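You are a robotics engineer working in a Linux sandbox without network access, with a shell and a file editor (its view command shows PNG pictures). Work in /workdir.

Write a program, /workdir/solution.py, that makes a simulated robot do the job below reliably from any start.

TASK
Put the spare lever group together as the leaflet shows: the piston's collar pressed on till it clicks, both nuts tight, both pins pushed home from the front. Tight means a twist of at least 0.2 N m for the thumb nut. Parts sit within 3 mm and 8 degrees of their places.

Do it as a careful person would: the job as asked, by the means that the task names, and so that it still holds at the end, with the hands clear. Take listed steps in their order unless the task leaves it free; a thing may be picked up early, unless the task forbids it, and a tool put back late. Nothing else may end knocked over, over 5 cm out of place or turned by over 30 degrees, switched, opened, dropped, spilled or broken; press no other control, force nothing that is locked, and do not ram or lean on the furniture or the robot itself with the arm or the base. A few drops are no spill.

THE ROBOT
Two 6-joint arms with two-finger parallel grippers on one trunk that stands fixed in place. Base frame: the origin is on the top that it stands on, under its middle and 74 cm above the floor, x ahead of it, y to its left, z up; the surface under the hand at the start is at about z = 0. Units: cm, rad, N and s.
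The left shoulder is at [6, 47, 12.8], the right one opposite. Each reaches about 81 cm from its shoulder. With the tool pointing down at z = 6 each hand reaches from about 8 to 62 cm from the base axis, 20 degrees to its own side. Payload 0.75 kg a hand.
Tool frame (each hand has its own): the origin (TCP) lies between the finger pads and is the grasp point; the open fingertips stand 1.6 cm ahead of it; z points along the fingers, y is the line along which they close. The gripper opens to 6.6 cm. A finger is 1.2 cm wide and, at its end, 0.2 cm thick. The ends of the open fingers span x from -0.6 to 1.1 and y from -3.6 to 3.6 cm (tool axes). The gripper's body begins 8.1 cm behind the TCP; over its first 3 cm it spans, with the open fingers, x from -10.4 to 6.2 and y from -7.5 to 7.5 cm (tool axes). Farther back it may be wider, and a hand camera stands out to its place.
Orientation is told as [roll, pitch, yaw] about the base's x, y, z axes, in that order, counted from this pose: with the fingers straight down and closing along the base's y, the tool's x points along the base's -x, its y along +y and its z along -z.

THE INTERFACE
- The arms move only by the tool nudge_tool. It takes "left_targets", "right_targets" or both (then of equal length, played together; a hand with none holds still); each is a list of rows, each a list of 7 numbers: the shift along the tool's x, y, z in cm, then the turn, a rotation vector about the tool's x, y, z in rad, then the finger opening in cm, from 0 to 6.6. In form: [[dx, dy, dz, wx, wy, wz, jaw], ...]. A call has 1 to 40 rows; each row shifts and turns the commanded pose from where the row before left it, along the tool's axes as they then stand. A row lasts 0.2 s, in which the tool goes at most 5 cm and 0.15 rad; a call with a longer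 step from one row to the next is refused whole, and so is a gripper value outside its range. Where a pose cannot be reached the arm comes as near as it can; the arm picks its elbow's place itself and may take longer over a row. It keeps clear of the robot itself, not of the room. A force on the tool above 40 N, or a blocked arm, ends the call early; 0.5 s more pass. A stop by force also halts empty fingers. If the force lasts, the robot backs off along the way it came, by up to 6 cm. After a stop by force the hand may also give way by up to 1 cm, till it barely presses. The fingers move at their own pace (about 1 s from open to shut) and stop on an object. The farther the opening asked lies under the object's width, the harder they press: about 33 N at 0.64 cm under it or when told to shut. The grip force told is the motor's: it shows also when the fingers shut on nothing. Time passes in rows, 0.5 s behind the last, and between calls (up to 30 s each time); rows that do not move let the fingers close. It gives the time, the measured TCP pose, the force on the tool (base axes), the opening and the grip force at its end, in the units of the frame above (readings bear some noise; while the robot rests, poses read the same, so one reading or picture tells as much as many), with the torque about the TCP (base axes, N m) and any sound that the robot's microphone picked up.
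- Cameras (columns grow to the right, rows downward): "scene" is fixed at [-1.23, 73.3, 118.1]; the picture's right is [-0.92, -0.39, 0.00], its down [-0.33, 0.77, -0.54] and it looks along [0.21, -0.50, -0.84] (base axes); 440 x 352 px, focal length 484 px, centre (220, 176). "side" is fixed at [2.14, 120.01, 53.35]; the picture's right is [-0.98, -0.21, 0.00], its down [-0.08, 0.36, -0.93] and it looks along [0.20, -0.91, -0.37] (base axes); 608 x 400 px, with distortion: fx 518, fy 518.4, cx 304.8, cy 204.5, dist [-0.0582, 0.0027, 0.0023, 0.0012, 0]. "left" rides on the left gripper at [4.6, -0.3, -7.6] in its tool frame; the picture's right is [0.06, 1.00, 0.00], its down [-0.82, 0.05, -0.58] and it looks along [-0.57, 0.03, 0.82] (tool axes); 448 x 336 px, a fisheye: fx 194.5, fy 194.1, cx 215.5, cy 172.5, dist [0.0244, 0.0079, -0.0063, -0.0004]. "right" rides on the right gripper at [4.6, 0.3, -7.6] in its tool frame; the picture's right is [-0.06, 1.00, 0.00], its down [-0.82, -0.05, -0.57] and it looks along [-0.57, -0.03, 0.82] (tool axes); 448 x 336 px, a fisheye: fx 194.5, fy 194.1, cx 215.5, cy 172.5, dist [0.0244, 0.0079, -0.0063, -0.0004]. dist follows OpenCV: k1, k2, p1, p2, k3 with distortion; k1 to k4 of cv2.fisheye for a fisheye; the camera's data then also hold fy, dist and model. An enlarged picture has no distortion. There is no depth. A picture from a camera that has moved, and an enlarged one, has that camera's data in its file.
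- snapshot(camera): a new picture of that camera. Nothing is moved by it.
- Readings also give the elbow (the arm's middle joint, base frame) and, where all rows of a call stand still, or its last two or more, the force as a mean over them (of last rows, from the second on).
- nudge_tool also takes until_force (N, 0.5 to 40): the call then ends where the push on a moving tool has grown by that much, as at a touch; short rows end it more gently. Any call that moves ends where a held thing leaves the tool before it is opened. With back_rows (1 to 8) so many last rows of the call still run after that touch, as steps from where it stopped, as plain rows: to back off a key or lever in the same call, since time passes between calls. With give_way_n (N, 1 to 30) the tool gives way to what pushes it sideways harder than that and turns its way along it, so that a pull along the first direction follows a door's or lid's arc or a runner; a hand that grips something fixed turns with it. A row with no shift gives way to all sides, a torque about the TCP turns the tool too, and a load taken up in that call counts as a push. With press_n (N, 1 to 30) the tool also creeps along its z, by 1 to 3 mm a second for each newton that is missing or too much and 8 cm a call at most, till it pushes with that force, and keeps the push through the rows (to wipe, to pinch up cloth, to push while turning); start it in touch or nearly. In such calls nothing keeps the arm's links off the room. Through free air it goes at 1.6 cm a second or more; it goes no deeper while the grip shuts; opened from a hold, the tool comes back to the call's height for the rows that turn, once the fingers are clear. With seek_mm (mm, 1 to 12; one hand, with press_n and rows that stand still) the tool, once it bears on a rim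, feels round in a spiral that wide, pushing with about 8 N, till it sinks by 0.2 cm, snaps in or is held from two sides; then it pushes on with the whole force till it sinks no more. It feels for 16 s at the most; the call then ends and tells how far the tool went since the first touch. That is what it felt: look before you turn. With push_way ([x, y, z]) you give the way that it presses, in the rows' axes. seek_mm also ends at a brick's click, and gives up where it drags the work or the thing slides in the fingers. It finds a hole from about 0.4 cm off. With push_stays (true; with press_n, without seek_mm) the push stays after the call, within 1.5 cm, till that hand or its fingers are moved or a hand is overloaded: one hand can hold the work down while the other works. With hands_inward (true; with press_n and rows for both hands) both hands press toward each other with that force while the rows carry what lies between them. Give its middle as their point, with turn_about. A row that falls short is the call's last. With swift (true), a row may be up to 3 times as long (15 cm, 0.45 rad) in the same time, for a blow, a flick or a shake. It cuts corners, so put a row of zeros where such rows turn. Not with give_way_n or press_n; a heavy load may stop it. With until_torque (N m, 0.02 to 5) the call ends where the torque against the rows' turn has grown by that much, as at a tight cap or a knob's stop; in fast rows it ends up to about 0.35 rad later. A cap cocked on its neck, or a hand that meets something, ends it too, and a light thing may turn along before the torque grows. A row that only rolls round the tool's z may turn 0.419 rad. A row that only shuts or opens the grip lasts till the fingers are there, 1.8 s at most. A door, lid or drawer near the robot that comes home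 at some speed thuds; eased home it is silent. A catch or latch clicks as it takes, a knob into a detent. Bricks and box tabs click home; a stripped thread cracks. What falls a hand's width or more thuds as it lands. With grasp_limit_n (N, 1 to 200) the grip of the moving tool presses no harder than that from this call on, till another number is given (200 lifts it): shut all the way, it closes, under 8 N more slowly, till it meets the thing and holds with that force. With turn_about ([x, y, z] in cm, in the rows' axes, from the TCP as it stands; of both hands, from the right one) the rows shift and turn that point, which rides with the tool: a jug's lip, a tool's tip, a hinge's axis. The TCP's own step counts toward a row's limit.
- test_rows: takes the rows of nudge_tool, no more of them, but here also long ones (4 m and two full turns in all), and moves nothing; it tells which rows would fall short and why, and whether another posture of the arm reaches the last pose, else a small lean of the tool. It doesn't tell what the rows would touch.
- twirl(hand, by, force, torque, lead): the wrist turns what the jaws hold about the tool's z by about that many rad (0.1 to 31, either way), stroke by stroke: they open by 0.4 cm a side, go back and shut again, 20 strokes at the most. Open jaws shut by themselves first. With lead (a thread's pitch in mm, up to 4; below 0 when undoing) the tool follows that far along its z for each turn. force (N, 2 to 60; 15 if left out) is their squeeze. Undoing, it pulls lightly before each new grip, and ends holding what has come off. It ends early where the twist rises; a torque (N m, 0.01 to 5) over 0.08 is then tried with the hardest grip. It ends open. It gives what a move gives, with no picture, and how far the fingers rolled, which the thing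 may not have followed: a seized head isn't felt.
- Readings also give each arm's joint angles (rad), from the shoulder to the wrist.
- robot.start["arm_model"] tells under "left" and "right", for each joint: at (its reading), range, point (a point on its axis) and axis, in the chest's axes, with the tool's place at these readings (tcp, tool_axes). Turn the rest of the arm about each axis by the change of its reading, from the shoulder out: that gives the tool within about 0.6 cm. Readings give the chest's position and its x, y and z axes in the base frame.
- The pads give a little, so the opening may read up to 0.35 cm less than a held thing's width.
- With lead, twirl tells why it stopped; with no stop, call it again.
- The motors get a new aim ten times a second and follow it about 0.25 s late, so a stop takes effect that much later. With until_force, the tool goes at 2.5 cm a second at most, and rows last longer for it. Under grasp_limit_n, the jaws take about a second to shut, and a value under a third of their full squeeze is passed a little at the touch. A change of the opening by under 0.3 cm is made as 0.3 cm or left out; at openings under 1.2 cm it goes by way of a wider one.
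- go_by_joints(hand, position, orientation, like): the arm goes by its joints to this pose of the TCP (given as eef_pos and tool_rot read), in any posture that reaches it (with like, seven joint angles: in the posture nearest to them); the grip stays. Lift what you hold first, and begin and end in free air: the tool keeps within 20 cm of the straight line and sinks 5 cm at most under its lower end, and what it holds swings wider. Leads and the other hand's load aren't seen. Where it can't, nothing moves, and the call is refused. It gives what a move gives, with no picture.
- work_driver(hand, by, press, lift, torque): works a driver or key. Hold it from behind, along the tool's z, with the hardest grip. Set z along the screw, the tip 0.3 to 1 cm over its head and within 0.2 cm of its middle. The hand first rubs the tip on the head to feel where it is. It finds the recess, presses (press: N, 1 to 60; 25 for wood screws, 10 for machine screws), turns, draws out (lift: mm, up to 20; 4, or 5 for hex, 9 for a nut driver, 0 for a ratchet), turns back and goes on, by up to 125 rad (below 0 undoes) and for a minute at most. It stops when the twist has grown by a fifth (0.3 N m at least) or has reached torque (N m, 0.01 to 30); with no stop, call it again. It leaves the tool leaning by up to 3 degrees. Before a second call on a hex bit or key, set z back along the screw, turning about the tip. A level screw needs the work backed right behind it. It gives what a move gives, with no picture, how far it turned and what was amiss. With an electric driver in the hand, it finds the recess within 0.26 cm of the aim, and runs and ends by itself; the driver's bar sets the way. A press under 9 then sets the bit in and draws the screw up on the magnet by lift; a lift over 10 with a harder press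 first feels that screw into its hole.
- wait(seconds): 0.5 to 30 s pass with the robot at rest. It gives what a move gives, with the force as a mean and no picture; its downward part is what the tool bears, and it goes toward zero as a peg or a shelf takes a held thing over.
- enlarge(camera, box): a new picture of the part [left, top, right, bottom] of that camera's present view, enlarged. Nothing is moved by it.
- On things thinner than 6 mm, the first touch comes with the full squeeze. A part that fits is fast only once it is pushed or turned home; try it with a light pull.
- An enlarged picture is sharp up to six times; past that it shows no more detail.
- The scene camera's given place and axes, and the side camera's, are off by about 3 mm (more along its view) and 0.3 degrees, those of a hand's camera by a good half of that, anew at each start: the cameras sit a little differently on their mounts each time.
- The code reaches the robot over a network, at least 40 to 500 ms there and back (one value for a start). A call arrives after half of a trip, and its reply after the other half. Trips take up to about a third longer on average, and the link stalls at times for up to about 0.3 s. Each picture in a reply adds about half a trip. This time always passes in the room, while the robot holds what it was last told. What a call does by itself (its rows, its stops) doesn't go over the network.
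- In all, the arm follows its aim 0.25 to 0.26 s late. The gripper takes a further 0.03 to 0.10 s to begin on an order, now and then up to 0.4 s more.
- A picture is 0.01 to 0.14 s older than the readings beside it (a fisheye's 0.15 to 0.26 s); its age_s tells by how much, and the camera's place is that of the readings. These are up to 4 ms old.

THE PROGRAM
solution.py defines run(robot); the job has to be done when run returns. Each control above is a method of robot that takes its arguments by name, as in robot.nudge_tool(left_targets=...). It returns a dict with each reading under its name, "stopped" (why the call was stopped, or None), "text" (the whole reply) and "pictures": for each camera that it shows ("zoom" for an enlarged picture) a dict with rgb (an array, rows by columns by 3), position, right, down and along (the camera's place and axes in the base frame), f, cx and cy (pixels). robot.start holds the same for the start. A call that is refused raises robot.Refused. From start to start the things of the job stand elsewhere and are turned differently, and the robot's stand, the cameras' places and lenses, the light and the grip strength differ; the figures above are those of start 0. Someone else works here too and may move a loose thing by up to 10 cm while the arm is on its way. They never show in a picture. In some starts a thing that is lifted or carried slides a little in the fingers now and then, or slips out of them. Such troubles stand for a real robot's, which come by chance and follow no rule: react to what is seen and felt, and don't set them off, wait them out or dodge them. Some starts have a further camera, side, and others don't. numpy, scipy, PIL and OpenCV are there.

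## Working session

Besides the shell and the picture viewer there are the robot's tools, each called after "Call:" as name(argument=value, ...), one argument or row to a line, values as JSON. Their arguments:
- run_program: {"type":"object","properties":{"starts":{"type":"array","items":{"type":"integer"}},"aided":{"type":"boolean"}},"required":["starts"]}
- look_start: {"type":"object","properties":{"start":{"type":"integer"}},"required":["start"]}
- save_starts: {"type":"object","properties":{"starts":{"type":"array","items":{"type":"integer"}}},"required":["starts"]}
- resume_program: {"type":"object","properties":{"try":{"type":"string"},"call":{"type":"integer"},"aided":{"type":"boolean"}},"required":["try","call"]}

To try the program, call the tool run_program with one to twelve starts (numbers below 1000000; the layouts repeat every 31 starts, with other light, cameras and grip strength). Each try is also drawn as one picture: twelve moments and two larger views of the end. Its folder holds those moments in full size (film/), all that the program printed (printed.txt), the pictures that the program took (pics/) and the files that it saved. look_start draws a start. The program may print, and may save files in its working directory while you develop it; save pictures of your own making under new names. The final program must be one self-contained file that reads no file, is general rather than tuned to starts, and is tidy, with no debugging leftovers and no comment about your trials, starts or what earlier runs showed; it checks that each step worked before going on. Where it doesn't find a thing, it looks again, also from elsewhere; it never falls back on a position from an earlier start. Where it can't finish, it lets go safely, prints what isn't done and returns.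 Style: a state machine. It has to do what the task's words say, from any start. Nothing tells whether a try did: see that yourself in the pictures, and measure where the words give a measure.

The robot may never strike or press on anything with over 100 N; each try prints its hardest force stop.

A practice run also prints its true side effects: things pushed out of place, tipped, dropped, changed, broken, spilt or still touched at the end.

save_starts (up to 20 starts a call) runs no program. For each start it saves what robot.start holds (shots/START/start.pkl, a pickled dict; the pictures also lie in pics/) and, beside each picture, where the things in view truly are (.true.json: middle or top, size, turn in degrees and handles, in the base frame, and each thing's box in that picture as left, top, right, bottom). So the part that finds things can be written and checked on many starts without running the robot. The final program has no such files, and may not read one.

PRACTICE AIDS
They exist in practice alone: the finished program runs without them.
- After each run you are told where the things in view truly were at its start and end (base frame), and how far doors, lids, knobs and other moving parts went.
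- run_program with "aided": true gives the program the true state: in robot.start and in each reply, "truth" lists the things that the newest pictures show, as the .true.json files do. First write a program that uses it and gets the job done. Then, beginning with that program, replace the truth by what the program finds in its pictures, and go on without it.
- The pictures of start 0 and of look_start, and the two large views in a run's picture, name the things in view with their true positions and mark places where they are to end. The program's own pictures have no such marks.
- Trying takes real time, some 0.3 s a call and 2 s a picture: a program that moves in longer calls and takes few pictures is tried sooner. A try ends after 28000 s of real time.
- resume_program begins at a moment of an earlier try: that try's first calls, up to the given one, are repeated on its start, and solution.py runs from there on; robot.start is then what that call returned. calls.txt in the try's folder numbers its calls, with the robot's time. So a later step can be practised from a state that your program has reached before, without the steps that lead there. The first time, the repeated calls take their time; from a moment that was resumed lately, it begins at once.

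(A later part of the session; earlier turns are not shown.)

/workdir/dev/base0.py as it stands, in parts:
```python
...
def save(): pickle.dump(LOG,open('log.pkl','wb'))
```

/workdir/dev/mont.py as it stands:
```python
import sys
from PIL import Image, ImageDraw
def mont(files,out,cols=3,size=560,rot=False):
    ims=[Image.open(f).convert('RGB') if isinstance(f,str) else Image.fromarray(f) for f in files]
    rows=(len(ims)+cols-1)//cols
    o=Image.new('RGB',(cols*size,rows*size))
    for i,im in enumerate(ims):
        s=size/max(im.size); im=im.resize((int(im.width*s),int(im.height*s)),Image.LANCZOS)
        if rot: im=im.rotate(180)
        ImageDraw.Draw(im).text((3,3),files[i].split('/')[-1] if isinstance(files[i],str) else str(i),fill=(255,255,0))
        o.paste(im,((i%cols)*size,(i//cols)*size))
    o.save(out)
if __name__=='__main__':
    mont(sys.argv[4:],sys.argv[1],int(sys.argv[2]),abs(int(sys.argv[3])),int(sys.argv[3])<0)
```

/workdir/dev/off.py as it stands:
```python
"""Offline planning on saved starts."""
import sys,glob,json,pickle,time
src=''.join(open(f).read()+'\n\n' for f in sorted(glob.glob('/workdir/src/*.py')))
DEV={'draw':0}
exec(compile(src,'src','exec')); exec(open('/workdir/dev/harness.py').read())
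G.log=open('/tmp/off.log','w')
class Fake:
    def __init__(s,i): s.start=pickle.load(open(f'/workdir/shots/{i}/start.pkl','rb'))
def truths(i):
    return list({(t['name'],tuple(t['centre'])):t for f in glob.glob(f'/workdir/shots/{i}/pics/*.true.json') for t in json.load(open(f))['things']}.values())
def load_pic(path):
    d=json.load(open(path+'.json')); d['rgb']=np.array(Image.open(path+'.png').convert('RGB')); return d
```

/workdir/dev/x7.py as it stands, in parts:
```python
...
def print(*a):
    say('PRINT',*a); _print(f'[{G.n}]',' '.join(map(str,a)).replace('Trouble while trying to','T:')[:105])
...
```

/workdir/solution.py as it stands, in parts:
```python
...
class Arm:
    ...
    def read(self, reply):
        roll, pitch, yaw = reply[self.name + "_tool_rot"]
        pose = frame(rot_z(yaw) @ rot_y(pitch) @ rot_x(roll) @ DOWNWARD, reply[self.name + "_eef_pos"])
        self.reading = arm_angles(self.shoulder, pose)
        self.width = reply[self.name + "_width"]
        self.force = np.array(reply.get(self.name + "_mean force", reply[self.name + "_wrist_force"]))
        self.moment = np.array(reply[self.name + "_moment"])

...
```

Call:
run_program(
  starts=[276,277,278,279,280,281,282,283,284,285,286,287],
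  aided=true,
)

```text
start 276: the program ran to its end; ended at 812 s after 545 calls; force stops 0; side effects: none; picture: runs/098_start276/film.png
truly, at the start (base frame, cm): spare group head middle [24.3, -4.6, 7.9], turned 2.0 degrees; cylinder liner middle [12.3, 10.4, 3.2], turned 110.0 degrees; piston middle [43.8, 22.2, 6.4], turned -31.0 degrees; piston seal middle [19.8, 20.1, 0.4], turned 170.0 degrees; piston seal middle [25.1, 10.8, 0.4], turned -3.0 degrees; spacer ring middle [40.8, -4.0, 0.4], turned 131.0 degrees; cylinder cover middle [22.7, -19.9, 2.3], turned -89.0 degrees; hand lever middle [34.3, -26.3, 3.9], turned -89.0 degrees; cross pin middle [25.8, -29.4, 3.4], turned -89.0 degrees; cross pin middle [25.9, -34.4, 3.4], turned -89.0 degrees; piston collar middle [31.7, 21.1, 0.8], turned 137.0 degrees; thumb nut middle [15.9, -29.1, 1.6], turned -89.0 degrees; thumb nut middle [16.0, -35.1, 1.6], turned -89.0 degrees; crank nut middle [36.6, 48.4, 16.3], turned -90.0 degrees; mill crank middle [36.6, 44.2, 16.3], turned -90.0 degrees; mill hopper middle [36.6, 48.4, 11.5], turned -90.0 degrees
truly, at the end (base frame, cm): spare group head middle [24.3, -4.6, 7.9], turned 2.0 degrees; cylinder liner middle [20.3, -4.7, 6.4], turned 76.0 degrees; piston middle [20.4, -4.6, 9.4], turned 2.0 degrees; piston seal middle [19.8, 20.1, 0.4], turned 170.0 degrees; piston seal middle [28.4, -5.1, 1.8], turned 122.0 degrees; spacer ring middle [18.5, 9.8, 0.4], turned 48.0 degrees; cylinder cover middle [22.7, -19.9, 2.3], turned -89.0 degrees; hand lever middle [34.3, -26.3, 3.9], turned -89.0 degrees; cross pin middle [25.8, -29.4, 3.4], turned -89.0 degrees; cross pin middle [25.9, -34.4, 3.4], turned -89.0 degrees; piston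 collar middle [31.7, 21.1, 0.8], turned 137.0 degrees; thumb nut middle [15.9, -29.1, 1.6], turned -89.0 degrees; thumb nut middle [16.0, -35.1, 1.6], turned -89.0 degrees; crank nut middle [36.6, 48.4, 16.3], turned -90.0 degrees; mill crank middle [36.6, 44.2, 16.3], turned -90.0 degrees; mill hopper middle [36.6, 48.4, 11.5], turned -90.0 degrees
[283] T: put the liner in: the left arm stopped in row 11 (left hand): the held thing left the tool; the comman
[511] T: put the first seal on: the left arm stopped in row 23 (left hand): the held thing left the tool; the c
[541] T: put the first seal on: no grip for the seal
[543] T: put the first seal on: no grip for the seal
[543] T: put the first seal on: no grip for the seal
[543] T: put the first seal on: no grip for the seal
[545] Not done: put the first seal on; put the spacer ring on; put the second seal on; put the collar on; press
drops 3
calls 545 t 811.7 real 1269 cpu 295

start 277: the program ran to its end; ended at 1164 s after 783 calls; force stops 0; side effects: lg lever was dropped, not set down; lg piston was dropped, not set down; lg spacer was dropped, not set down; lg collar was dropped, not set down; picture: runs/098_start277/film.png
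truly, at the start (base frame, cm): spare group head middle [31.1, 1.2, 7.9], turned -90.0 degrees; cylinder liner middle [43.3, 20.7, 3.2], turned 120.0 degrees; piston middle [33.7, 29.7, 6.4], turned -71.0 degrees; piston seal middle [15.8, 3.6, 0.4], turned -114.0 degrees; piston seal middle [13.1, -5.2, 0.4], turned -141.0 degrees; spacer ring middle [42.7, -3.1, 0.4], turned -97.0 degrees; cylinder cover middle [28.0, -21.6, 2.3], turned -99.0 degrees; hand lever middle [38.4, -29.9, 3.9], turned -99.0 degrees; cross pin middle [29.4, -31.4, 3.4], turned -99.0 degrees; cross pin middle [28.7, -36.4, 3.4], turned -99.0 degrees; piston collar middle [24.7, 19.6, 0.8], turned -86.0 degrees; thumb nut middle [20.8, -27.9, 1.6], turned 59.0 degrees; thumb nut middle [18.8, -35.3, 1.6], turned -99.0 degrees; crank nut middle [36.6, 48.4, 16.3], turned -90.0 degrees; mill crank middle [36.6, 44.2, 16.3], turned -90.0 degrees; mill hopper middle [36.6, 48.4, 11.5], turned -90.0 degrees
truly, at the end (base frame, cm): spare group head middle [31.1, 1.2, 7.9], turned -90.0 degrees; cylinder liner middle [31.2, 5.1, 6.4], turned 98.0 degrees; piston middle [31.2, 5.2, 9.4], turned 90.0 degrees; piston seal middle [31.2, 5.1, 5.8], turned -48.0 degrees; piston seal middle [31.2, 5.2, 4.2], turned -106.0 degrees; cylinder cover middle [31.2, 5.2, 10.1], turned 90.0 degrees; hand lever middle [31.2, -0.3, 14.8], turned -90.0 degrees; cross pin middle [29.4, -31.4, 3.4], turned -99.0 degrees; cross pin middle [28.7, -36.3, 3.4], turned -99.0 degrees; piston collar middle [31.2, 5.2, 7.1], turned -50.0 degrees; thumb nut middle [20.8, -27.8, 1.6], turned 59.0 degrees; thumb nut middle [18.8, -35.3, 1.6], turned -99.0 degrees; crank nut middle [36.6, 48.4, 16.3], turned -90.0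 degrees; mill crank middle [36.6, 44.2, 16.3], turned -90.0 degrees; mill hopper middle [36.6, 48.4, 11.5], turned -90.0 degrees; ring burr middle [36.6, 48.4, 8.0], turned -90.0 degrees
[783] The lever group is put together.
drops 8
calls 783 t 1164.1 real 1179 cpu 148

start 278: the program ran to its end; ended at 1629 s after 853 calls; force stops 0; side effects: lg piston was dropped, not set down; lg lever was dropped, not set down; lg spacer was dropped, not set down; lg collar was dropped, not set down; picture: runs/098_start278/film.png
truly, at the start (base frame, cm): spare group head middle [14.6, 24.3, 7.9], turned 166.0 degrees; cylinder liner middle [36.7, 29.6, 3.2], turned 112.0 degrees; piston middle [45.2, 30.8, 6.4], turned -100.0 degrees; piston seal middle [22.2, 39.5, 0.4], turned -91.0 degrees; piston seal middle [10.8, 1.2, 0.4], turned -136.0 degrees; spacer ring middle [33.1, 13.0, 0.4], turned 45.0 degrees; cylinder cover middle [28.0, -16.3, 2.3], turned -84.0 degrees; hand lever middle [40.2, -21.6, 3.9], turned -84.0 degrees; cross pin middle [32.0, -25.4, 3.4], turned -84.0 degrees; cross pin middle [32.5, -30.4, 3.4], turned -84.0 degrees; piston collar middle [41.0, 12.9, 0.8], turned -118.0 degrees; thumb nut middle [22.1, -26.0, 1.6], turned -84.0 degrees; thumb nut middle [22.7, -32.0, 1.6], turned -84.0 degrees; parts board middle [31.2, -22.5, 2.4], turned -84.0 degrees; mill crank middle [36.6, 49.2, 16.3], turned -90.0 degrees; crank nut middle [36.6, 53.4, 16.3], turned -90.0 degrees
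truly, at the end (base frame, cm): spare group head middle [14.6, 24.3, 7.9], turned 166.0 degrees; cylinder liner middle [18.4, 23.2, 6.4], turned 143.0 degrees; piston middle [18.5, 23.3, 9.4], turned 166.0 degrees; piston seal middle [18.5, 23.2, 4.2], turned -175.0 degrees; piston seal middle [18.4, 23.2, 5.8], turned -61.0 degrees; spacer ring middle [18.4, 23.2, 5.0], turned 57.0 degrees; cylinder cover middle [18.5, 23.3, 10.1], turned 166.0 degrees; hand lever middle [13.1, 24.6, 14.8], turned 166.0 degrees; cross pin middle [32.0, -25.4, 3.4], turned -84.0 degrees; cross pin middle [32.5, -30.4, 3.4], turned -84.0 degrees; piston collar middle [18.5, 23.3, 7.1], turned -56.0 degrees; thumb nut middle [22.1, -26.0, 1.6], turned -84.0 degrees; thumb nut middle [22.7, -32.0, 1.6], turned -84.0 degrees; mill crank middle [36.6, 49.2, 16.3], turned -90.0 degrees; crank nut middle [36.6, 53.4, 16.3], turned -90.0 degrees; mill hopper middle [36.6, 53.4, 11.5], turned -90.0 degrees
[853] The lever group is put together.
drops 8
calls 853 t 1628.6 real 1268 cpu 139

start 279: the program ran to its end; ended at 605 s after 426 calls; force stops 0; side effects: none; picture: runs/098_start279/film.png
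truly, at the start (base frame, cm): spare group head middle [27.0, 6.0, 7.9], turned 89.0 degrees; cylinder liner middle [47.2, 15.1, 3.2], turned 58.0 degrees; piston middle [42.8, 34.7, 6.4], turned -104.0 degrees; piston seal middle [23.0, 31.2, 0.4], turned -112.0 degrees; piston seal middle [28.5, 39.6, 0.4], turned -136.0 degrees; spacer ring middle [39.2, 6.1, 0.4], turned 13.0 degrees; cylinder cover middle [29.2, -18.7, 2.3], turned -63.0 degrees; hand lever middle [42.4, -19.5, 3.9], turned -63.0 degrees; cross pin middle [36.0, -26.0, 3.4], turned -63.0 degrees; cross pin middle [38.2, -30.4, 3.4], turned -63.0 degrees; piston collar middle [34.5, 25.3, 0.8], turned -52.0 degrees; thumb nut middle [26.9, -29.9, 1.6], turned -63.0 degrees; thumb nut middle [31.8, -35.2, 1.6], turned 98.0 degrees; parts board middle [34.3, -23.4, 2.4], turned -63.0 degrees; lever group leaflet middle [64.3, 2.2, 13.3], turned -91.0 degrees; mill crank middle [41.6, 49.2, 16.3], turned -90.0 degrees
truly, at the end (base frame, cm): spare group head middle [27.0, 6.0, 7.9], turned 89.0 degrees; cylinder liner middle [26.9, 1.9, 6.4], turned 76.0 degrees; piston middle [11.9, -0.1, 1.5], turned -10.0 degrees; piston seal middle [21.4, 30.2, 0.4], turned -114.0 degrees; piston seal middle [28.5, 39.6, 0.4], turned -136.0 degrees; spacer ring middle [39.2, 6.1, 0.4], turned 13.0 degrees; cylinder cover middle [29.2, -18.7, 2.3], turned -63.0 degrees; hand lever middle [42.4, -19.5, 3.9], turned -63.0 degrees; cross pin middle [36.0, -26.0, 3.4], turned -63.0 degrees; piston collar middle [34.5, 25.3, 0.8], turned -52.0 degrees; thumb nut middle [26.9, -29.9, 1.6], turned -63.0 degrees; thumb nut middle [31.8, -35.2, 1.6], turned 98.0 degrees; mill crank middle [41.6, 49.2, 16.3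], turned -90.0 degrees; crank nut middle [41.6, 53.4, 16.3], turned -90.0 degrees; mill hopper middle [41.6, 53.4, 11.5], turned -90.0 degrees; ring burr middle [41.6, 53.4, 8.0], turned -90.0 degrees
[230] T: put the piston in: the left arm stopped in row 7 (left hand): the held thing left the tool; the comman
[252] T: put the piston in: the left arm stopped in row 5 (left hand): the held thing left the tool; the comman
[346] T: put the piston in: the left arm stopped in row 4 (left hand): the held thing left the tool; the comman
[385] T: put the piston in: the grip on the piston is 4.09 cm wide
[422] T: put the piston in: the grip on the piston is 4.20 cm wide
[426] Not done: put the piston in; put the first seal on; put the spacer ring on; put the second seal on; put t
drops 2
calls 426 t 604.6 real 789 cpu 112

start 280: the program ran to its end; ended at 2125 s after 1310 calls; force stops 0; side effects: lg collar was dropped, not set down; lg piston was dropped, not set down; lg spacer was dropped, not set down; lg cover was dropped, not set down; picture: runs/098_start280/film.png
truly, at the start (base frame, cm): spare group head middle [23.4, 9.0, 7.9], turned -102.0 degrees; cylinder liner middle [47.9, 23.4, 3.2], turned -120.0 degrees; piston middle [44.1, 35.9, 6.4], turned -99.0 degrees; piston seal middle [35.8, 41.3, 0.4], turned -61.0 degrees; piston seal middle [41.5, 12.2, 0.4], turned -152.0 degrees; spacer ring middle [25.0, 39.7, 0.4], turned 92.0 degrees; cylinder cover middle [36.4, -17.5, 2.3], turned -124.0 degrees; hand lever middle [42.3, -29.3, 3.9], turned -124.0 degrees; cross pin middle [33.5, -27.0, 3.4], turned -124.0 degrees; cross pin middle [30.7, -31.1, 3.4], turned -124.0 degrees; piston collar middle [37.1, 26.4, 0.8],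 turned -92.0 degrees; thumb nut middle [25.6, -21.1, 1.6], turned -124.0 degrees; thumb nut middle [20.6, -26.3, 1.6], turned 165.0 degrees; parts board middle [34.8, -24.3, 2.4], turned -124.0 degrees; lever group leaflet middle [64.2, 3.4, 13.3], turned -90.0 degrees; mill crank middle [41.6, 49.2, 16.3], turned -90.0 degrees
truly, at the end (base frame, cm): spare group head middle [23.4, 9.0, 7.9], turned -102.0 degrees; cylinder liner middle [24.2, 12.8, 6.4], turned 33.0 degrees; piston middle [24.2, 12.8, 9.4], turned 78.0 degrees; cylinder cover middle [23.2, 5.7, 1.9], turned -100.0 degrees; hand lever middle [42.3, -29.3, 3.9], turned -124.0 degrees; cross pin middle [33.5, -27.0, 3.4], turned -124.0 degrees; cross pin middle [30.7, -31.1, 3.4], turned -124.0 degrees; piston collar middle [24.2, 12.8, 7.1], turned -132.0 degrees; thumb nut middle [25.6, -21.1, 1.6], turned -124.0 degrees; thumb nut middle [20.6, -26.3, 1.6], turned 165.0 degrees; mill crank middle [41.6, 49.2, 16.3], turned -90.0 degrees; crank nut middle [41.6, 53.4, 16.3], turned -90.0 degrees; mill hopper middle [41.6, 53.4, 11.5], turned -90.0 degrees; ring burr middle [41.6, 53.4, 8.0], turned -90.0 degrees; cone burr middle [41.6, 53.4, 8.6], turned -90.0 degrees; worn cone burr middle [27.6, 46.4, 2.0], turned -90.0 degrees
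[778] T: put the cover on: not found: cover
[910] T: put the cover on: not found: cover
[1042] T: put the cover on: not found: cover
[1177] T: put the cover on: not found: cover
[1309] T: put the cover on: not found: cover
[1310] Not done: put the cover on; turn the piston rod into line; put the lever on
drops 7
calls 1310 t 2125.2 real 1872 cpu 351

start 281: the program ran to its end; ended at 1485 s after 872 calls; force stops 0; side effects: lg spacer was dropped, not set down; lg piston was dropped, not set down; lg cover was dropped, not set down; lg lever was dropped, not set down; picture: runs/098_start281/film.png
truly, at the start (base frame, cm): spare group head middle [32.9, 3.6, 7.9], turned -80.0 degrees; cylinder liner middle [21.7, 37.9, 3.2], turned -173.0 degrees; piston middle [49.1, 34.1, 6.4], turned -100.0 degrees; piston seal middle [36.1, 32.9, 0.4], turned 53.0 degrees; piston seal middle [14.2, 13.0, 0.4], turned 41.0 degrees; spacer ring middle [47.2, 20.2, 0.4], turned -112.0 degrees; cylinder cover middle [24.7, -17.2, 2.3], turned -91.0 degrees; hand lever middle [36.1, -23.9, 3.9], turned -91.0 degrees; cross pin middle [27.4, -26.7, 3.4], turned -91.0 degrees; cross pin middle [27.4, -31.7, 3.4], turned -91.0 degrees; piston collar middle [39.5, 22.7, 0.8], turned -121.0 degrees; thumb nut middle [17.3, -24.8, 1.6], turned 13.0 degrees; thumb nut middle [17.5, -32.1, 1.6], turned -91.0 degrees; parts board middle [27.1, -23.7, 2.4], turned -91.0 degrees; lever group leaflet middle [64.5, 3.9, 13.3], turned -89.0 degrees; mill crank middle [41.6, 49.2, 16.3], turned -90.0 degrees
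truly, at the end (base frame, cm): spare group head middle [32.9, 3.6, 7.9], turned -80.0 degrees; cylinder liner middle [32.2, 7.6, 6.4], turned 77.0 degrees; piston middle [32.2, 7.6, 9.4], turned 101.0 degrees; piston seal middle [32.2, 7.6, 5.8], turned -33.0 degrees; piston seal middle [32.2, 7.6, 4.2], turned 74.0 degrees; spacer ring middle [32.2, 7.6, 5.0], turned -110.0 degrees; cylinder cover middle [32.2, 7.5, 10.1], turned 101.0 degrees; hand lever middle [33.2, 2.2, 14.8], turned -79.0 degrees; cross pin middle [27.4, -26.7, 3.4], turned -91.0 degrees; cross pin middle [27.4, -31.7, 3.4], turned -91.0 degrees; piston collar middle [32.2, 7.6, 7.1], turned -155.0 degrees; thumb nut middle [17.3, -24.8, 1.6], turned 13.0 degrees; thumb nut middle [17.5, -32.1, 1.6], turned -91.0 degrees; mill crank middle [41.6, 49.2, 16.3], turned -90.0 degrees; crank nut middle [41.6, 53.4, 16.3], turned -90.0 degrees; mill hopper middle [41.6, 53.4, 11.5], turned -90.0 degrees
[148] T: put the liner in: no room for the hand at the liner
[304] T: put the piston in: the left arm stopped in row 6 (left hand): the held thing left the tool; the comman
[377] T: put the piston in: no free way for the left arm
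[872] The lever group is put together.
drops 8
calls 872 t 1484.6 real 1342 cpu 174

start 282: the program ran to its end; ended at 396 s after 179 calls; force stops 0; side effects: none; picture: runs/098_start282/film.png
truly, at the start (base frame, cm): spare group head middle [36.1, -8.2, 7.9], turned -179.0 degrees; cylinder liner middle [37.7, 19.5, 3.2], turned 19.0 degrees; piston middle [47.3, 18.3, 6.4], turned -106.0 degrees; piston seal middle [18.4, 26.0, 0.4], turned -177.0 degrees; piston seal middle [25.3, 3.7, 0.4], turned -72.0 degrees; spacer ring middle [45.9, 10.0, 0.4], turned -158.0 degrees; cylinder cover middle [27.8, -27.5, 2.3], turned -93.0 degrees; hand lever middle [39.0, -34.7, 3.9], turned -93.0 degrees; cross pin middle [30.2, -37.1, 3.4], turned -93.0 degrees; cross pin middle [30.0, -42.1, 3.4], turned -93.0 degrees; piston collar middle [38.9, 2.8, 0.8], turned -80.0 degrees; thumb nut middle [20.4, -36.2, 1.6], turned -93.0 degrees; thumb nut middle [19.3, -43.9, 1.6], turned -27.0 degrees; crank nut middle [41.6, 43.4, 16.3], turned -90.0 degrees; mill crank middle [41.6, 39.2, 16.3], turned -90.0 degrees; mill hopper middle [41.6, 43.4, 11.5], turned -90.0 degrees
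truly, at the end (base frame, cm): spare group head middle [36.1, -8.2, 7.9], turned -179.0 degrees; cylinder liner middle [47.3, 32.4, 2.9], turned 41.0 degrees; piston middle [15.7, -2.8, 6.4], turned -93.0 degrees; piston seal middle [18.4, 26.0, 0.4], turned -177.0 degrees; piston seal middle [25.3, 3.7, 0.4], turned -72.0 degrees; spacer ring middle [45.9, 10.0, 0.4], turned -158.0 degrees; cylinder cover middle [27.8, -27.5, 2.3], turned -93.0 degrees; hand lever middle [39.0, -34.7, 3.9], turned -93.0 degrees; cross pin middle [30.2, -37.1, 3.4], turned -93.0 degrees; cross pin middle [30.0, -42.1, 3.4], turned -93.0 degrees; piston collar middle [38.9, 2.8, 0.8], turned -80.0 degrees; thumb nut middle [20.4, -36.2, 1.6], turned -93.0 degrees; thumb nut middle [19.3, -43.9, 1.6], turned -27.0 degrees; crank nut middle [41.6, 43.4, 16.3], turned -90.0 degrees; mill crank middle [41.6, 39.2, 16.3], turned -90.0 degrees; mill hopper middle [41.6, 43.4, 11.5], turned -90.0 degrees
[159] T: put the liner in: the left arm stopped in row 11 (left hand): the held thing left the tool; the comman
[170] T: put the liner in: no grip for the liner
[172] T: put the liner in: no grip for the liner
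[174] T: put the liner in: no grip for the liner
[177] T: put the liner in: no grip for the liner
[179] Not done: put the liner in; put the piston in; put the first seal on; put the spacer ring on; put the sec
drops 1
calls 179 t 395.4 real 1115 cpu 317

start 283: the program ran to its end; ended at 2564 s after 1560 calls; force stops 0; side effects: lg collar was dropped, not set down; lg lever was dropped, not set down; lg piston was dropped, not set down; lg spacer was dropped, not set down; lg cover was dropped, not set down; picture: runs/098_start283/film.png
truly, at the start (base frame, cm): spare group head middle [30.5, 7.3, 7.9], turned -99.0 degrees; cylinder liner middle [44.3, 16.4, 3.2], turned -71.0 degrees; piston middle [49.2, 34.8, 6.4], turned -63.0 degrees; piston seal middle [23.7, 31.1, 0.4], turned 146.0 degrees; piston seal middle [17.0, 0.6, 0.4], turned -157.0 degrees; spacer ring middle [45.0, 5.6, 0.4], turned 44.0 degrees; cylinder cover middle [27.8, -16.8, 2.3], turned -109.0 degrees; hand lever middle [36.5, -26.8, 3.9], turned -109.0 degrees; cross pin middle [27.4, -26.8, 3.4], turned -109.0 degrees; cross pin middle [25.8, -31.5, 3.4], turned -109.0 degrees; piston collar middle [32.0, 26.3, 0.8], turned 108.0 degrees; thumb nut middle [18.2, -23.1, 1.6], turned -109.0 degrees; thumb nut middle [16.3, -28.8, 1.6], turned -109.0 degrees; parts board middle [28.0, -23.8, 2.4], turned -109.0 degrees; lever group leaflet middle [62.7, -1.2, 13.3], turned -91.0 degrees; mill crank middle [41.6, 49.2, 16.3], turned -90.0 degrees
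truly, at the end (base frame, cm): spare group head middle [30.5, 7.3, 7.9], turned -99.0 degrees; cylinder liner middle [31.1, 11.2, 6.4], turned 137.0 degrees; piston middle [31.1, 11.2, 9.4], turned 81.0 degrees; cylinder cover middle [31.1, 11.2, 10.1], turned 81.0 degrees; hand lever middle [39.2, -19.1, 3.8], turned -106.0 degrees; cross pin middle [27.4, -26.8, 3.4], turned -109.0 degrees; cross pin middle [25.8, -31.5, 3.4], turned -109.0 degrees; thumb nut middle [18.2, -23.1, 1.6], turned -109.0 degrees; thumb nut middle [16.3, -28.8, 1.6], turned -109.0 degrees; mill crank middle [41.6, 49.2, 16.3], turned -90.0 degrees; crank nut middle [41.6, 53.4, 16.3], turned -90.0 degrees; mill hopper middle [41.6, 53.4, 11.5], turned -90.0 degrees; ring burr middle [41.6, 53.4, 8.0], turned -90.0 degrees; cone burr middle [41.6, 53.4, 8.6], turned -90.0 degrees; worn cone burr middle [27.6, 46.4, 2.0], turned -90.0 degrees; coffee mill middle [41.6, 53.4, 8.2], turned -90.0 degrees
[83] T: put the liner in: not found: piston
[351] T: put the piston in: the left arm stopped in row 6 (left hand): the held thing left the tool; the comman
[1008] T: put the lever on: not found: lever
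[1145] T: put the lever on: not found: lever
[1284] T: put the lever on: not found: lever
[1419] T: put the lever on: not found: lever
[1558] T: put the lever on: not found: lever
[1560] Not done: put the lever on
drops 8
calls 1560 t 2563.8 real 2650 cpu 830

start 284: the program ran to its end; ended at 2922 s after 1634 calls; force stops 0; side effects: lg collar was dropped, not set down; lg cover was dropped, not set down; lg spacer was dropped, not set down; lg lever was dropped, not set down; lg piston was dropped, not set down; picture: runs/098_start284/film.png
truly, at the start (base frame, cm): spare group head middle [36.8, -7.1, 7.9], turned 12.0 degrees; cylinder liner middle [37.6, 12.2, 3.2], turned 84.0 degrees; piston middle [43.6, 23.6, 6.4], turned -108.0 degrees; piston seal middle [21.6, 22.0, 0.4], turned 66.0 degrees; piston seal middle [13.9, 1.3, 0.4], turned -15.0 degrees; spacer ring middle [30.5, 26.8, 0.4], turned 137.0 degrees; cylinder cover middle [35.6, -24.0, 2.3], turned -95.0 degrees; hand lever middle [46.5, -31.5, 3.9], turned -95.0 degrees; cross pin middle [37.7, -33.7, 3.4], turned -95.0 degrees; cross pin middle [37.3, -38.7, 3.4], turned -95.0 degrees; piston collar middle [25.7, 14.2, 0.8], turned -96.0 degrees; thumb nut middle [26.0, -31.9, 1.6], turned 175.0 degrees; thumb nut middle [27.4, -38.4, 1.6], turned -95.0 degrees; crank nut middle [41.6, 43.4, 16.3], turned -90.0 degrees; mill crank middle [41.6, 39.2, 16.3], turned -90.0 degrees; mill hopper middle [41.6, 43.4, 11.5], turned -90.0 degrees
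truly, at the end (base frame, cm): spare group head middle [36.8, -7.1, 7.9], turned 12.0 degrees; cylinder liner middle [33.0, -7.9, 6.4], turned -146.0 degrees; piston middle [33.0, -7.9, 9.4], turned -168.0 degrees; cylinder cover middle [33.0, -7.9, 10.1], turned -168.0 degrees; hand lever middle [37.4, -30.5, 1.9], turned -19.0 degrees; cross pin middle [37.7, -33.7, 3.4], turned -95.0 degrees; cross pin middle [37.3, -38.7, 3.4], turned -95.0 degrees; thumb nut middle [26.0, -31.9, 1.6], turned 175.0 degrees; thumb nut middle [27.4, -38.4, 1.6], turned -95.0 degrees; crank nut middle [41.6, 43.4, 16.3], turned -90.0 degrees; mill crank middle [41.6, 39.2, 16.3], turned -90.0 degrees; mill hopper middle [41.6, 43.4, 11.5], turned -90.0 degrees; ring burr middle [41.6, 43.4, 8.0], turned -90.0 degrees; cone burr middle [41.6, 43.4, 8.6], turned -90.0 degrees; scrap tray middle [26.6, 50.4, 1.0], turned -90.0 degrees; worn cone burr middle [27.6, 36.4, 2.0], turned -90.0 degrees
[422] T: put the piston in: no room for the hand at the piston
[457] T: put the piston in: the piston is not where it was
[662] T: put the second seal on: the seal is not where it was
[705] T: put the second seal on: the right arm stopped in row 23 (right hand): the held thing left the tool; th
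[1088] T: put the lever on: not found: lever
[1223] T: put the lever on: not found: lever
[1358] T: put the lever on: not found: lever
[1496] T: put the lever on: not found: lever
[1632] T: put the lever on: not found: lever
[1634] Not done: put the lever on
drops 8
calls 1634 t 2921.7 real 2904 cpu 933

start 285: the program ran to its end; ended at 513 s after 382 calls; force stops 0; side effects: none; picture: runs/098_start285/film.png
truly, at the start (base frame, cm): spare group head middle [23.3, -0.9, 7.9], turned -154.0 degrees; cylinder liner middle [38.3, 18.2, 3.2], turned 11.0 degrees; piston middle [42.7, 27.5, 6.4], turned -118.0 degrees; piston seal middle [15.1, 18.6, 0.4], turned 135.0 degrees; piston seal middle [41.1, -0.8, 0.4], turned 45.0 degrees; spacer ring middle [25.9, 31.8, 0.4], turned 49.0 degrees; cylinder cover middle [22.0, -18.7, 2.3], turned -96.0 degrees; hand lever middle [32.8, -26.4, 3.9], turned -96.0 degrees; cross pin middle [24.0, -28.4, 3.4], turned -96.0 degrees; cross pin middle [23.5, -33.4, 3.4], turned -96.0 degrees; piston collar middle [25.2, 15.9, 0.8], turned -120.0 degrees; thumb nut middle [14.2, -26.9, 1.6], turned -96.0 degrees; thumb nut middle [13.6, -32.9, 1.6], turned -96.0 degrees; crank nut middle [36.6, 48.4, 16.3], turned -90.0 degrees; mill crank middle [36.6, 44.2, 16.3], turned -90.0 degrees; mill hopper middle [36.6, 48.4, 11.5], turned -90.0 degrees
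truly, at the end (base frame, cm): spare group head middle [23.3, -0.9, 7.9], turned -154.0 degrees; cylinder liner middle [27.0, 0.8, 6.4], turned 51.0 degrees; piston middle [22.4, 39.7, 1.6], turned -39.0 degrees; piston seal middle [15.1, 18.6, 0.4], turned 135.0 degrees; piston seal middle [41.1, -0.8, 0.4], turned 45.0 degrees; spacer ring middle [12.5, 7.5, 0.4], turned 88.0 degrees; cylinder cover middle [22.0, -18.7, 2.3], turned -96.0 degrees; hand lever middle [32.8, -26.4, 3.9], turned -96.0 degrees; cross pin middle [24.0, -28.4, 3.4], turned -96.0 degrees; cross pin middle [23.5, -33.4, 3.4], turned -96.0 degrees; piston collar middle [25.2, 15.9, 0.8], turned -120.0 degrees; thumb nut middle [14.2, -26.9, 1.6], turned -96.0 degrees; thumb nut middle [13.6, -32.9, 1.6], turned -96.0 degrees; crank nut middle [36.6, 48.4, 16.3], turned -90.0 degrees; mill crank middle [36.6, 44.2, 16.3], turned -90.0 degrees; mill hopper middle [36.6, 48.4, 11.5], turned -90.0 degrees
[185] T: put the liner in: the liner is not where it was
[222] T: put the liner in: the liner is not seen in the hand
[338] T: put the piston in: not in its place: spacer ring
[375] T: put the piston in: no grip for the piston
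[377] T: put the piston in: no grip for the piston
[379] T: put the piston in: no grip for the piston
[381] T: put the piston in: no grip for the piston
[382] Not done: put the piston in; put the first seal on; put the spacer ring on; put the second seal on; put t
drops 2
calls 382 t 513.2 real 918 cpu 166

start 286: the program ran to its end; ended at 2459 s after 1706 calls; force stops 0; side effects: lg cover was dropped, not set down; lg collar was dropped, not set down; lg lever was dropped, not set down; lg piston was dropped, not set down; lg spacer was dropped, not set down; picture: runs/098_start286/film.png
truly, at the start (base frame, cm): spare group head middle [38.2, -10.4, 7.9], turned -2.0 degrees; cylinder liner middle [20.1, -7.7, 3.2], turned 103.0 degrees; piston middle [47.6, 24.2, 6.4], turned -82.0 degrees; piston seal middle [35.1, 18.2, 0.4], turned 108.0 degrees; piston seal middle [36.8, 26.3, 0.4], turned 78.0 degrees; spacer ring middle [24.6, 9.3, 0.4], turned -165.0 degrees; cylinder cover middle [36.3, -29.2, 2.3], turned -90.0 degrees; hand lever middle [47.9, -35.7, 3.9], turned -90.0 degrees; cross pin middle [39.3, -38.6, 3.4], turned -90.0 degrees; cross pin middle [39.3, -43.6, 3.4], turned -90.0 degrees; piston collar middle [38.1, 4.8, 0.8], turned -103.0 degrees; thumb nut middle [29.1, -36.3, 1.6], turned -150.0 degrees; thumb nut middle [29.7, -46.2, 1.6], turned 47.0 degrees; crank nut middle [41.6, 43.4, 16.3], turned -90.0 degrees; mill crank middle [41.6, 39.2, 16.3], turned -90.0 degrees; mill hopper middle [41.6, 43.4, 11.5], turned -90.0 degrees
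truly, at the end (base frame, cm): spare group head middle [38.2, -10.4, 7.9], turned -2.0 degrees; cylinder liner middle [34.2, -10.2, 6.4], turned -137.0 degrees; piston middle [34.2, -10.2, 9.4], turned -3.0 degrees; cylinder cover middle [34.2, -10.2, 10.1], turned 178.0 degrees; hand lever middle [45.9, -34.7, 1.8], turned 5.0 degrees; cross pin middle [39.3, -38.6, 3.4], turned -89.0 degrees; cross pin middle [39.4, -43.6, 3.4], turned -90.0 degrees; thumb nut middle [29.1, -36.2, 1.6], turned -150.0 degrees; thumb nut middle [29.8, -46.2, 1.6], turned 48.0 degrees; crank nut middle [41.6, 43.4, 16.3], turned -90.0 degrees; mill crank middle [41.6, 39.2, 16.3], turned -90.0 degrees; mill hopper middle [41.6, 43.4, 11.5], turned -90.0 degrees; ring burr middle [41.6, 43.4, 8.0], turned -90.0 degrees; cone burr middle [41.6, 43.4, 8.6], turned -90.0 degrees; scrap tray middle [26.6, 50.4, 1.0], turned -90.0 degrees; worn cone burr middle [27.6, 36.4, 2.0], turned -90.0 degrees
[210] T: put the liner in: the liner is not where it was
[267] T: put the piston in: the left arm stopped in row 7 (left hand): the held thing left the tool; the comman
[362] T: put the piston in: the left arm stopped in row 4 (left hand): the held thing left the tool; the comman
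[415] T: put the piston in: not in its place: piston
[505] T: put the first seal on: not in its place: spacer ring
[594] T: put the first seal on: the seal is not where it was
[642] T: put the spacer ring on: not in its place: seal
[1160] T: put the lever on: not found: lever
[1298] T: put the lever on: not found: lever
[1432] T: put the lever on: not found: lever
[1569] T: put the lever on: not found: lever
[1704] T: put the lever on: not found: lever
[1706] Not done: put the lever on
drops 8
calls 1706 t 2458.9 real 2729 cpu 882

start 287: the program ran to its end; ended at 1020 s after 777 calls; force stops 0; side effects: lg lever was dropped, not set down; lg collar was dropped, not set down; lg cover was dropped, not set down; lg piston was dropped, not set down; picture: runs/098_start287/film.png
truly, at the start (base frame, cm): spare group head middle [31.2, -7.7, 7.9], turned -160.0 degrees; cylinder liner middle [23.8, 7.9, 3.2], turned -17.0 degrees; piston middle [44.5, 10.3, 6.4], turned 38.0 degrees; piston seal middle [27.3, 19.4, 0.4], turned -98.0 degrees; piston seal middle [23.2, 28.7, 0.4], turned -137.0 degrees; spacer ring middle [45.8, 28.9, 0.4], turned 135.0 degrees; cylinder cover middle [31.4, -28.0, 2.3], turned -94.0 degrees; hand lever middle [42.4, -35.3, 3.9], turned -94.0 degrees; cross pin middle [33.6, -37.7, 3.4], turned -94.0 degrees; cross pin middle [33.3, -42.6, 3.4], turned -94.0 degrees; piston collar middle [32.5, 12.3, 0.8], turned -111.0 degrees; thumb nut middle [23.8, -36.5, 1.6], turned -94.0 degrees; thumb nut middle [23.4, -42.5, 1.6], turned -94.0 degrees; crank nut middle [41.6, 43.4, 16.3], turned -90.0 degrees; mill crank middle [41.6, 39.2, 16.3], turned -90.0 degrees; mill hopper middle [41.6, 43.4, 11.5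], turned -90.0 degrees
truly, at the end (base frame, cm): spare group head middle [31.2, -7.7, 7.9], turned -160.0 degrees; cylinder liner middle [34.9, -6.3, 6.4], turned -27.0 degrees; piston middle [34.8, -6.3, 9.4], turned 20.0 degrees; cylinder cover middle [34.8, -6.3, 10.1], turned -160.0 degrees; hand lever middle [29.7, -8.2, 14.8], turned -160.0 degrees; cross pin middle [33.7, -37.7, 3.4], turned -94.0 degrees; cross pin middle [33.3, -42.6, 3.4], turned -94.0 degrees; thumb nut middle [23.8, -36.5, 1.6], turned -94.0 degrees; thumb nut middle [23.4, -42.5, 1.6], turned -94.0 degrees; crank nut middle [41.6, 43.4, 16.3], turned -90.0 degrees; mill crank middle [41.6, 39.2, 16.3], turned -90.0 degrees; mill hopper middle [41.6, 43.4, 11.5], turned -90.0 degrees; ring burr middle [41.6, 43.4, 8.0], turned -90.0 degrees; cone burr middle [41.6, 43.4, 8.6], turned -90.0 degrees; scrap tray middle [26.6, 50.4, 1.0], turned -90.0 degrees; worn cone burr middle [27.6, 36.4, 2.0], turned -90.0 degrees
[777] The lever group is put together.
drops 8
calls 777 t 1020.2 real 1122 cpu 137
```

```bash
cd /workdir; grep -c push_clear runs/098_*/log.txt | tr '\n' ' '; grep -h "FELL" runs/098_start28[0346]/log.txt | grep LOST; python3 - <<'E'
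from PIL import Image
ims=[]
for s in (283,284,286,280,276,279,282,285):
    im=Image.open(f'/workdir/runs/098_start{s}/film.png'); import glob
    f=sorted(glob.glob(f'/workdir/runs/098_start{s}/film/*.png'))[-1]; im=Image.open(f); print(im.size); ims.append(im.resize((440,352)))
W=Image.new('RGB',(440*4,352*2))
for i,im in enumerate(ims): W.paste(im,(440*(i%4),352*(i//4)))
W.save('/tmp/m.png')
E
```

```text
runs/098_start276/log.txt:0 runs/098_start277/log.txt:0 runs/098_start278/log.txt:0 runs/098_start279/log.txt:0 runs/098_start280/log.txt:0 runs/098_start281/log.txt:0 runs/098_start282/log.txt:0 runs/098_start283/log.txt:0 runs/098_start284/log.txt:0 runs/098_start285/log.txt:0 runs/098_start286/log.txt:0 runs/098_start287/log.txt:0  778 1367.3  FELL cover LOST calls 131 [([23.2, 5.7, 1.9], 180, [7.1, 0.1, 1.9])]
1008 1592.5  FELL lever LOST calls 140 [([39.2, -19.1, 3.8], 13, [28.6, 12.3, 3.7])]
1088 1806.3  FELL lever LOST calls 139 [([37.4, -30.5, 1.9], 79, [-1.2, -23.1, 1.8])]
1160 1569.8  FELL lever LOST calls 143 [([45.9, -34.7, 1.8], 179, [13.3, -23.4, 1.7])]
(640, 400)
(640, 400)
(640, 400)
(640, 400)
(640, 400)
(640, 400)
(640, 400)
(640, 400)
```

View /tmp/m.png

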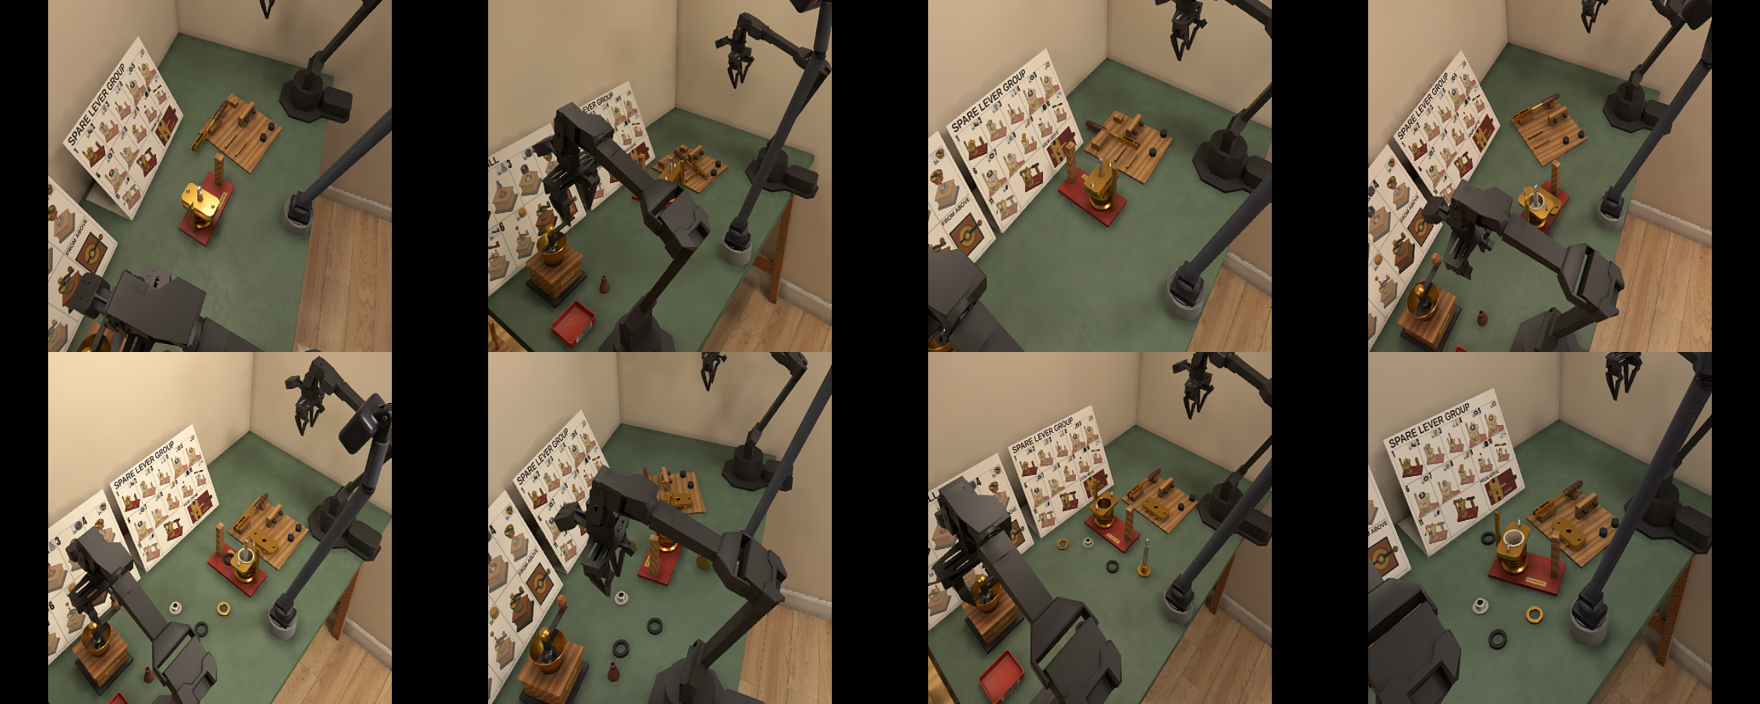

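```bash
cd /workdir; python3 - <<'E'
import glob,re,collections,os
C=collections.Counter(); F=collections.Counter(); n=0; other=collections.Counter()
for d in sorted(glob.glob('runs/*_start*')):
    k=int(d[5:8])
    if k<50 or not os.path.exists(d+'/printed.txt'): continue
    src=open(d+'/solution.py').read()
    if 'G.drops' in src or "'from_'" in src.split('DEV = ')[-1][:200] or "'among'" in src.split('DEV = ')[-1][:200] or "'stop'" in src.split('DEV = ')[-1][:200]: continue
    p=open(d+'/printed.txt').read(); n+=1
    ok='put together' in p
    sl=re.findall(r'(?:T:|trying to) ([a-z ]+): .*(?:left the tool|held thing|stopped in row \d+ \((?:left|right) hand\): the)',p)
    for s in sl: C[s]+=1
    if not ok: print(d,sl,[l[:110] for l in p.splitlines() if 'T:' in l or 'Trouble' in l][-1:])
print(n,sum(C.values())); print(C.most_common())
E
```

```text
runs/051_start31 [] []
runs/051_start34 [] []
runs/051_start35 [] []
runs/051_start39 [] []
runs/052_start31 [] []
runs/052_start43 [] []
runs/052_start48 [] []
runs/052_start51 [] []
runs/052_start55 [] []
runs/052_start57 [] []
runs/053_start43 [] ['<run_path>.Trouble: no free way for the left arm']
runs/053_start48 [] []
runs/053_start51 [] []
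runs/053_start57 [] []
runs/054_start66 ['put the spacer ring on'] ['[542] T: put the spacer ring on: not found: spacer ring']
runs/054_start82 [] ['[121] T: put the liner in: no grip for the liner']
runs/058_start151 [] ['[729] T: put a pin in: no grip for the pin']
runs/067_start1013 ['put the first seal on'] ['Trouble while trying to put the first seal on: not found: seal']
runs/091_start1022 [] ['Trouble while trying to put the liner in: no grip for the liner']
runs/091_start1028 ['put the spacer ring on'] ['Trouble while trying to put the spacer ring on: no grip for the spacer ring']
runs/091_start1033 ['put the spacer ring on'] ['Trouble while trying to put the spacer ring on: the spacer ring is not where it was']
runs/096_start1042 ['put the cover on'] ['Trouble while trying to put the cover on: no grip for the cover']
144 34
[('put the cover on', 9), ('put the spacer ring on', 5), ('put the collar on', 5), ('put the piston in', 5), ('put the lever on', 4), ('tighten a thumb nut', 2), ('start a thumb nut', 1), ('put the second seal on', 1), ('put the first seal on', 1), ('put the liner in', 1)]
```

```bash
cd /workdir; ls runs/098_start{276,282,285,279,281}/ck_t*; timeout 500 python3 dev/ng.py 098:276:t541 098:282:t170 098:285:t375; python3 dev/mont.py /tmp/m.png 3 600 /tmp/top0.png /tmp/top1.png /tmp/top2.png
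```

```text
runs/098_start276/ck_t105.pkl
runs/098_start276/ck_t283.pkl
runs/098_start276/ck_t356.pkl
runs/098_start276/ck_t490.pkl
runs/098_start276/ck_t511.pkl
runs/098_start276/ck_t541.pkl
runs/098_start276/ck_t543.pkl
runs/098_start279/ck_t107.pkl
runs/098_start279/ck_t168.pkl
runs/098_start279/ck_t230.pkl
runs/098_start279/ck_t252.pkl
runs/098_start279/ck_t346.pkl
runs/098_start281/ck_t104.pkl
runs/098_start281/ck_t148.pkl
runs/098_start281/ck_t239.pkl
runs/098_start281/ck_t304.pkl
runs/098_start281/ck_t377.pkl
runs/098_start281/ck_t442.pkl
runs/098_start281/ck_t498.pkl
runs/098_start281/ck_t559.pkl
runs/098_start281/ck_t620.pkl
runs/098_start281/ck_t729.pkl
runs/098_start281/ck_t824.pkl
runs/098_start282/ck_t159.pkl
runs/098_start282/ck_t170.pkl
runs/098_start282/ck_t172.pkl
runs/098_start282/ck_t98.pkl
runs/098_start285/ck_t115.pkl
runs/098_start285/ck_t185.pkl
runs/098_start285/ck_t222.pkl
runs/098_start285/ck_t289.pkl
runs/098_start285/ck_t338.pkl
runs/098_start285/ck_t375.pkl
runs/098_start285/ck_t377.pkl
098:276:t541 seal [28.36 -4.86  1.65] axis [-0.01 -0.    1.  ]
  left -0.2 -0.3 -0.3 -0.2 -0.3 -0.3 -0.3 -0.3 -0.3 -0.4 -0.4 -0.3 -1.2 -0.0 -0.2 -0.2 -0.1 -0.2 0.2
  right -0.2 -0.3 -0.3 -0.2 -0.3 -0.3 -0.3 -0.3 -0.3 -0.3 -0.3 -0.3 -1.2 -0.0 -0.1 -0.2 -0.2 -0.2 -0.2
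098:282:t170 liner [47.15 32.48  2.96] axis [ 0.68 -0.73  0.07]
  left - - -1.2 -0.0 -0.1 -0.0 -0.0 -0.0 -0.0 -0.0 -0.0 -0.0 -0.0 -0.0 -0.3 -0.2 -0.9 -0.8 -1.6 -1.5 -1.4 -1.4 -1.3 -1.3 -2.9 -0.9 -0.6 -0.0 -0.0 -0.0 -0.0 -0.0 -0.0 -0.0 -0.2 -0.0 -0.1 -0.0 -0.5 -0.4 -0.6 -0.5 -1.7 -1.5 -1.4 -1.5 -1.5 -1.4 - - -4.2 -0.5 -0.5 -0.0 -0.0 -0.0 -0.0 -0.0 -0.0 0.0 -0.0 -0.0 -0.2 -0.0 -0.9 -0.7 -1.0 -1.0 -1.1 -1.1 -1.7 -1.5
  right - - - - - - - - - - - - - - - - - - - - - - - - - - - - - - - - - - - - - - - - - - - - - - - - - - - - - - - - - - - - - - - - - - - - - - - -
098:285:t375 piston [22.93 39.66  1.5 ] axis [-0.98 -0.09 -0.15]
  left - - - - - - - - -0.0 -0.9 -0.0 -0.5 -0.1 -0.1 -0.1 -0.1 -0.7 -0.5 -1.1 - -1.8 - -1.6 - - - - - - - -0.3 - -0.0 -0.5 -0.0 -0.1 -0.0 -0.0 -0.2 -0.1 -0.6 -0.5 -0.9 - -1.6 - -1.4 - - - - - - - - - - - -0.1 -0.7 -0.1 -0.6 -0.1 -0.2 -0.2 -0.1 -1.3 -1.1 -1.8 - -1.8 -
  right - - - - - - - - - - - - - - - - - - - - - - - - - - - - - - - - - - - - - - - - - - - - - - - - - - - - - - - - - - - - - - - - - - - - - - - -
```

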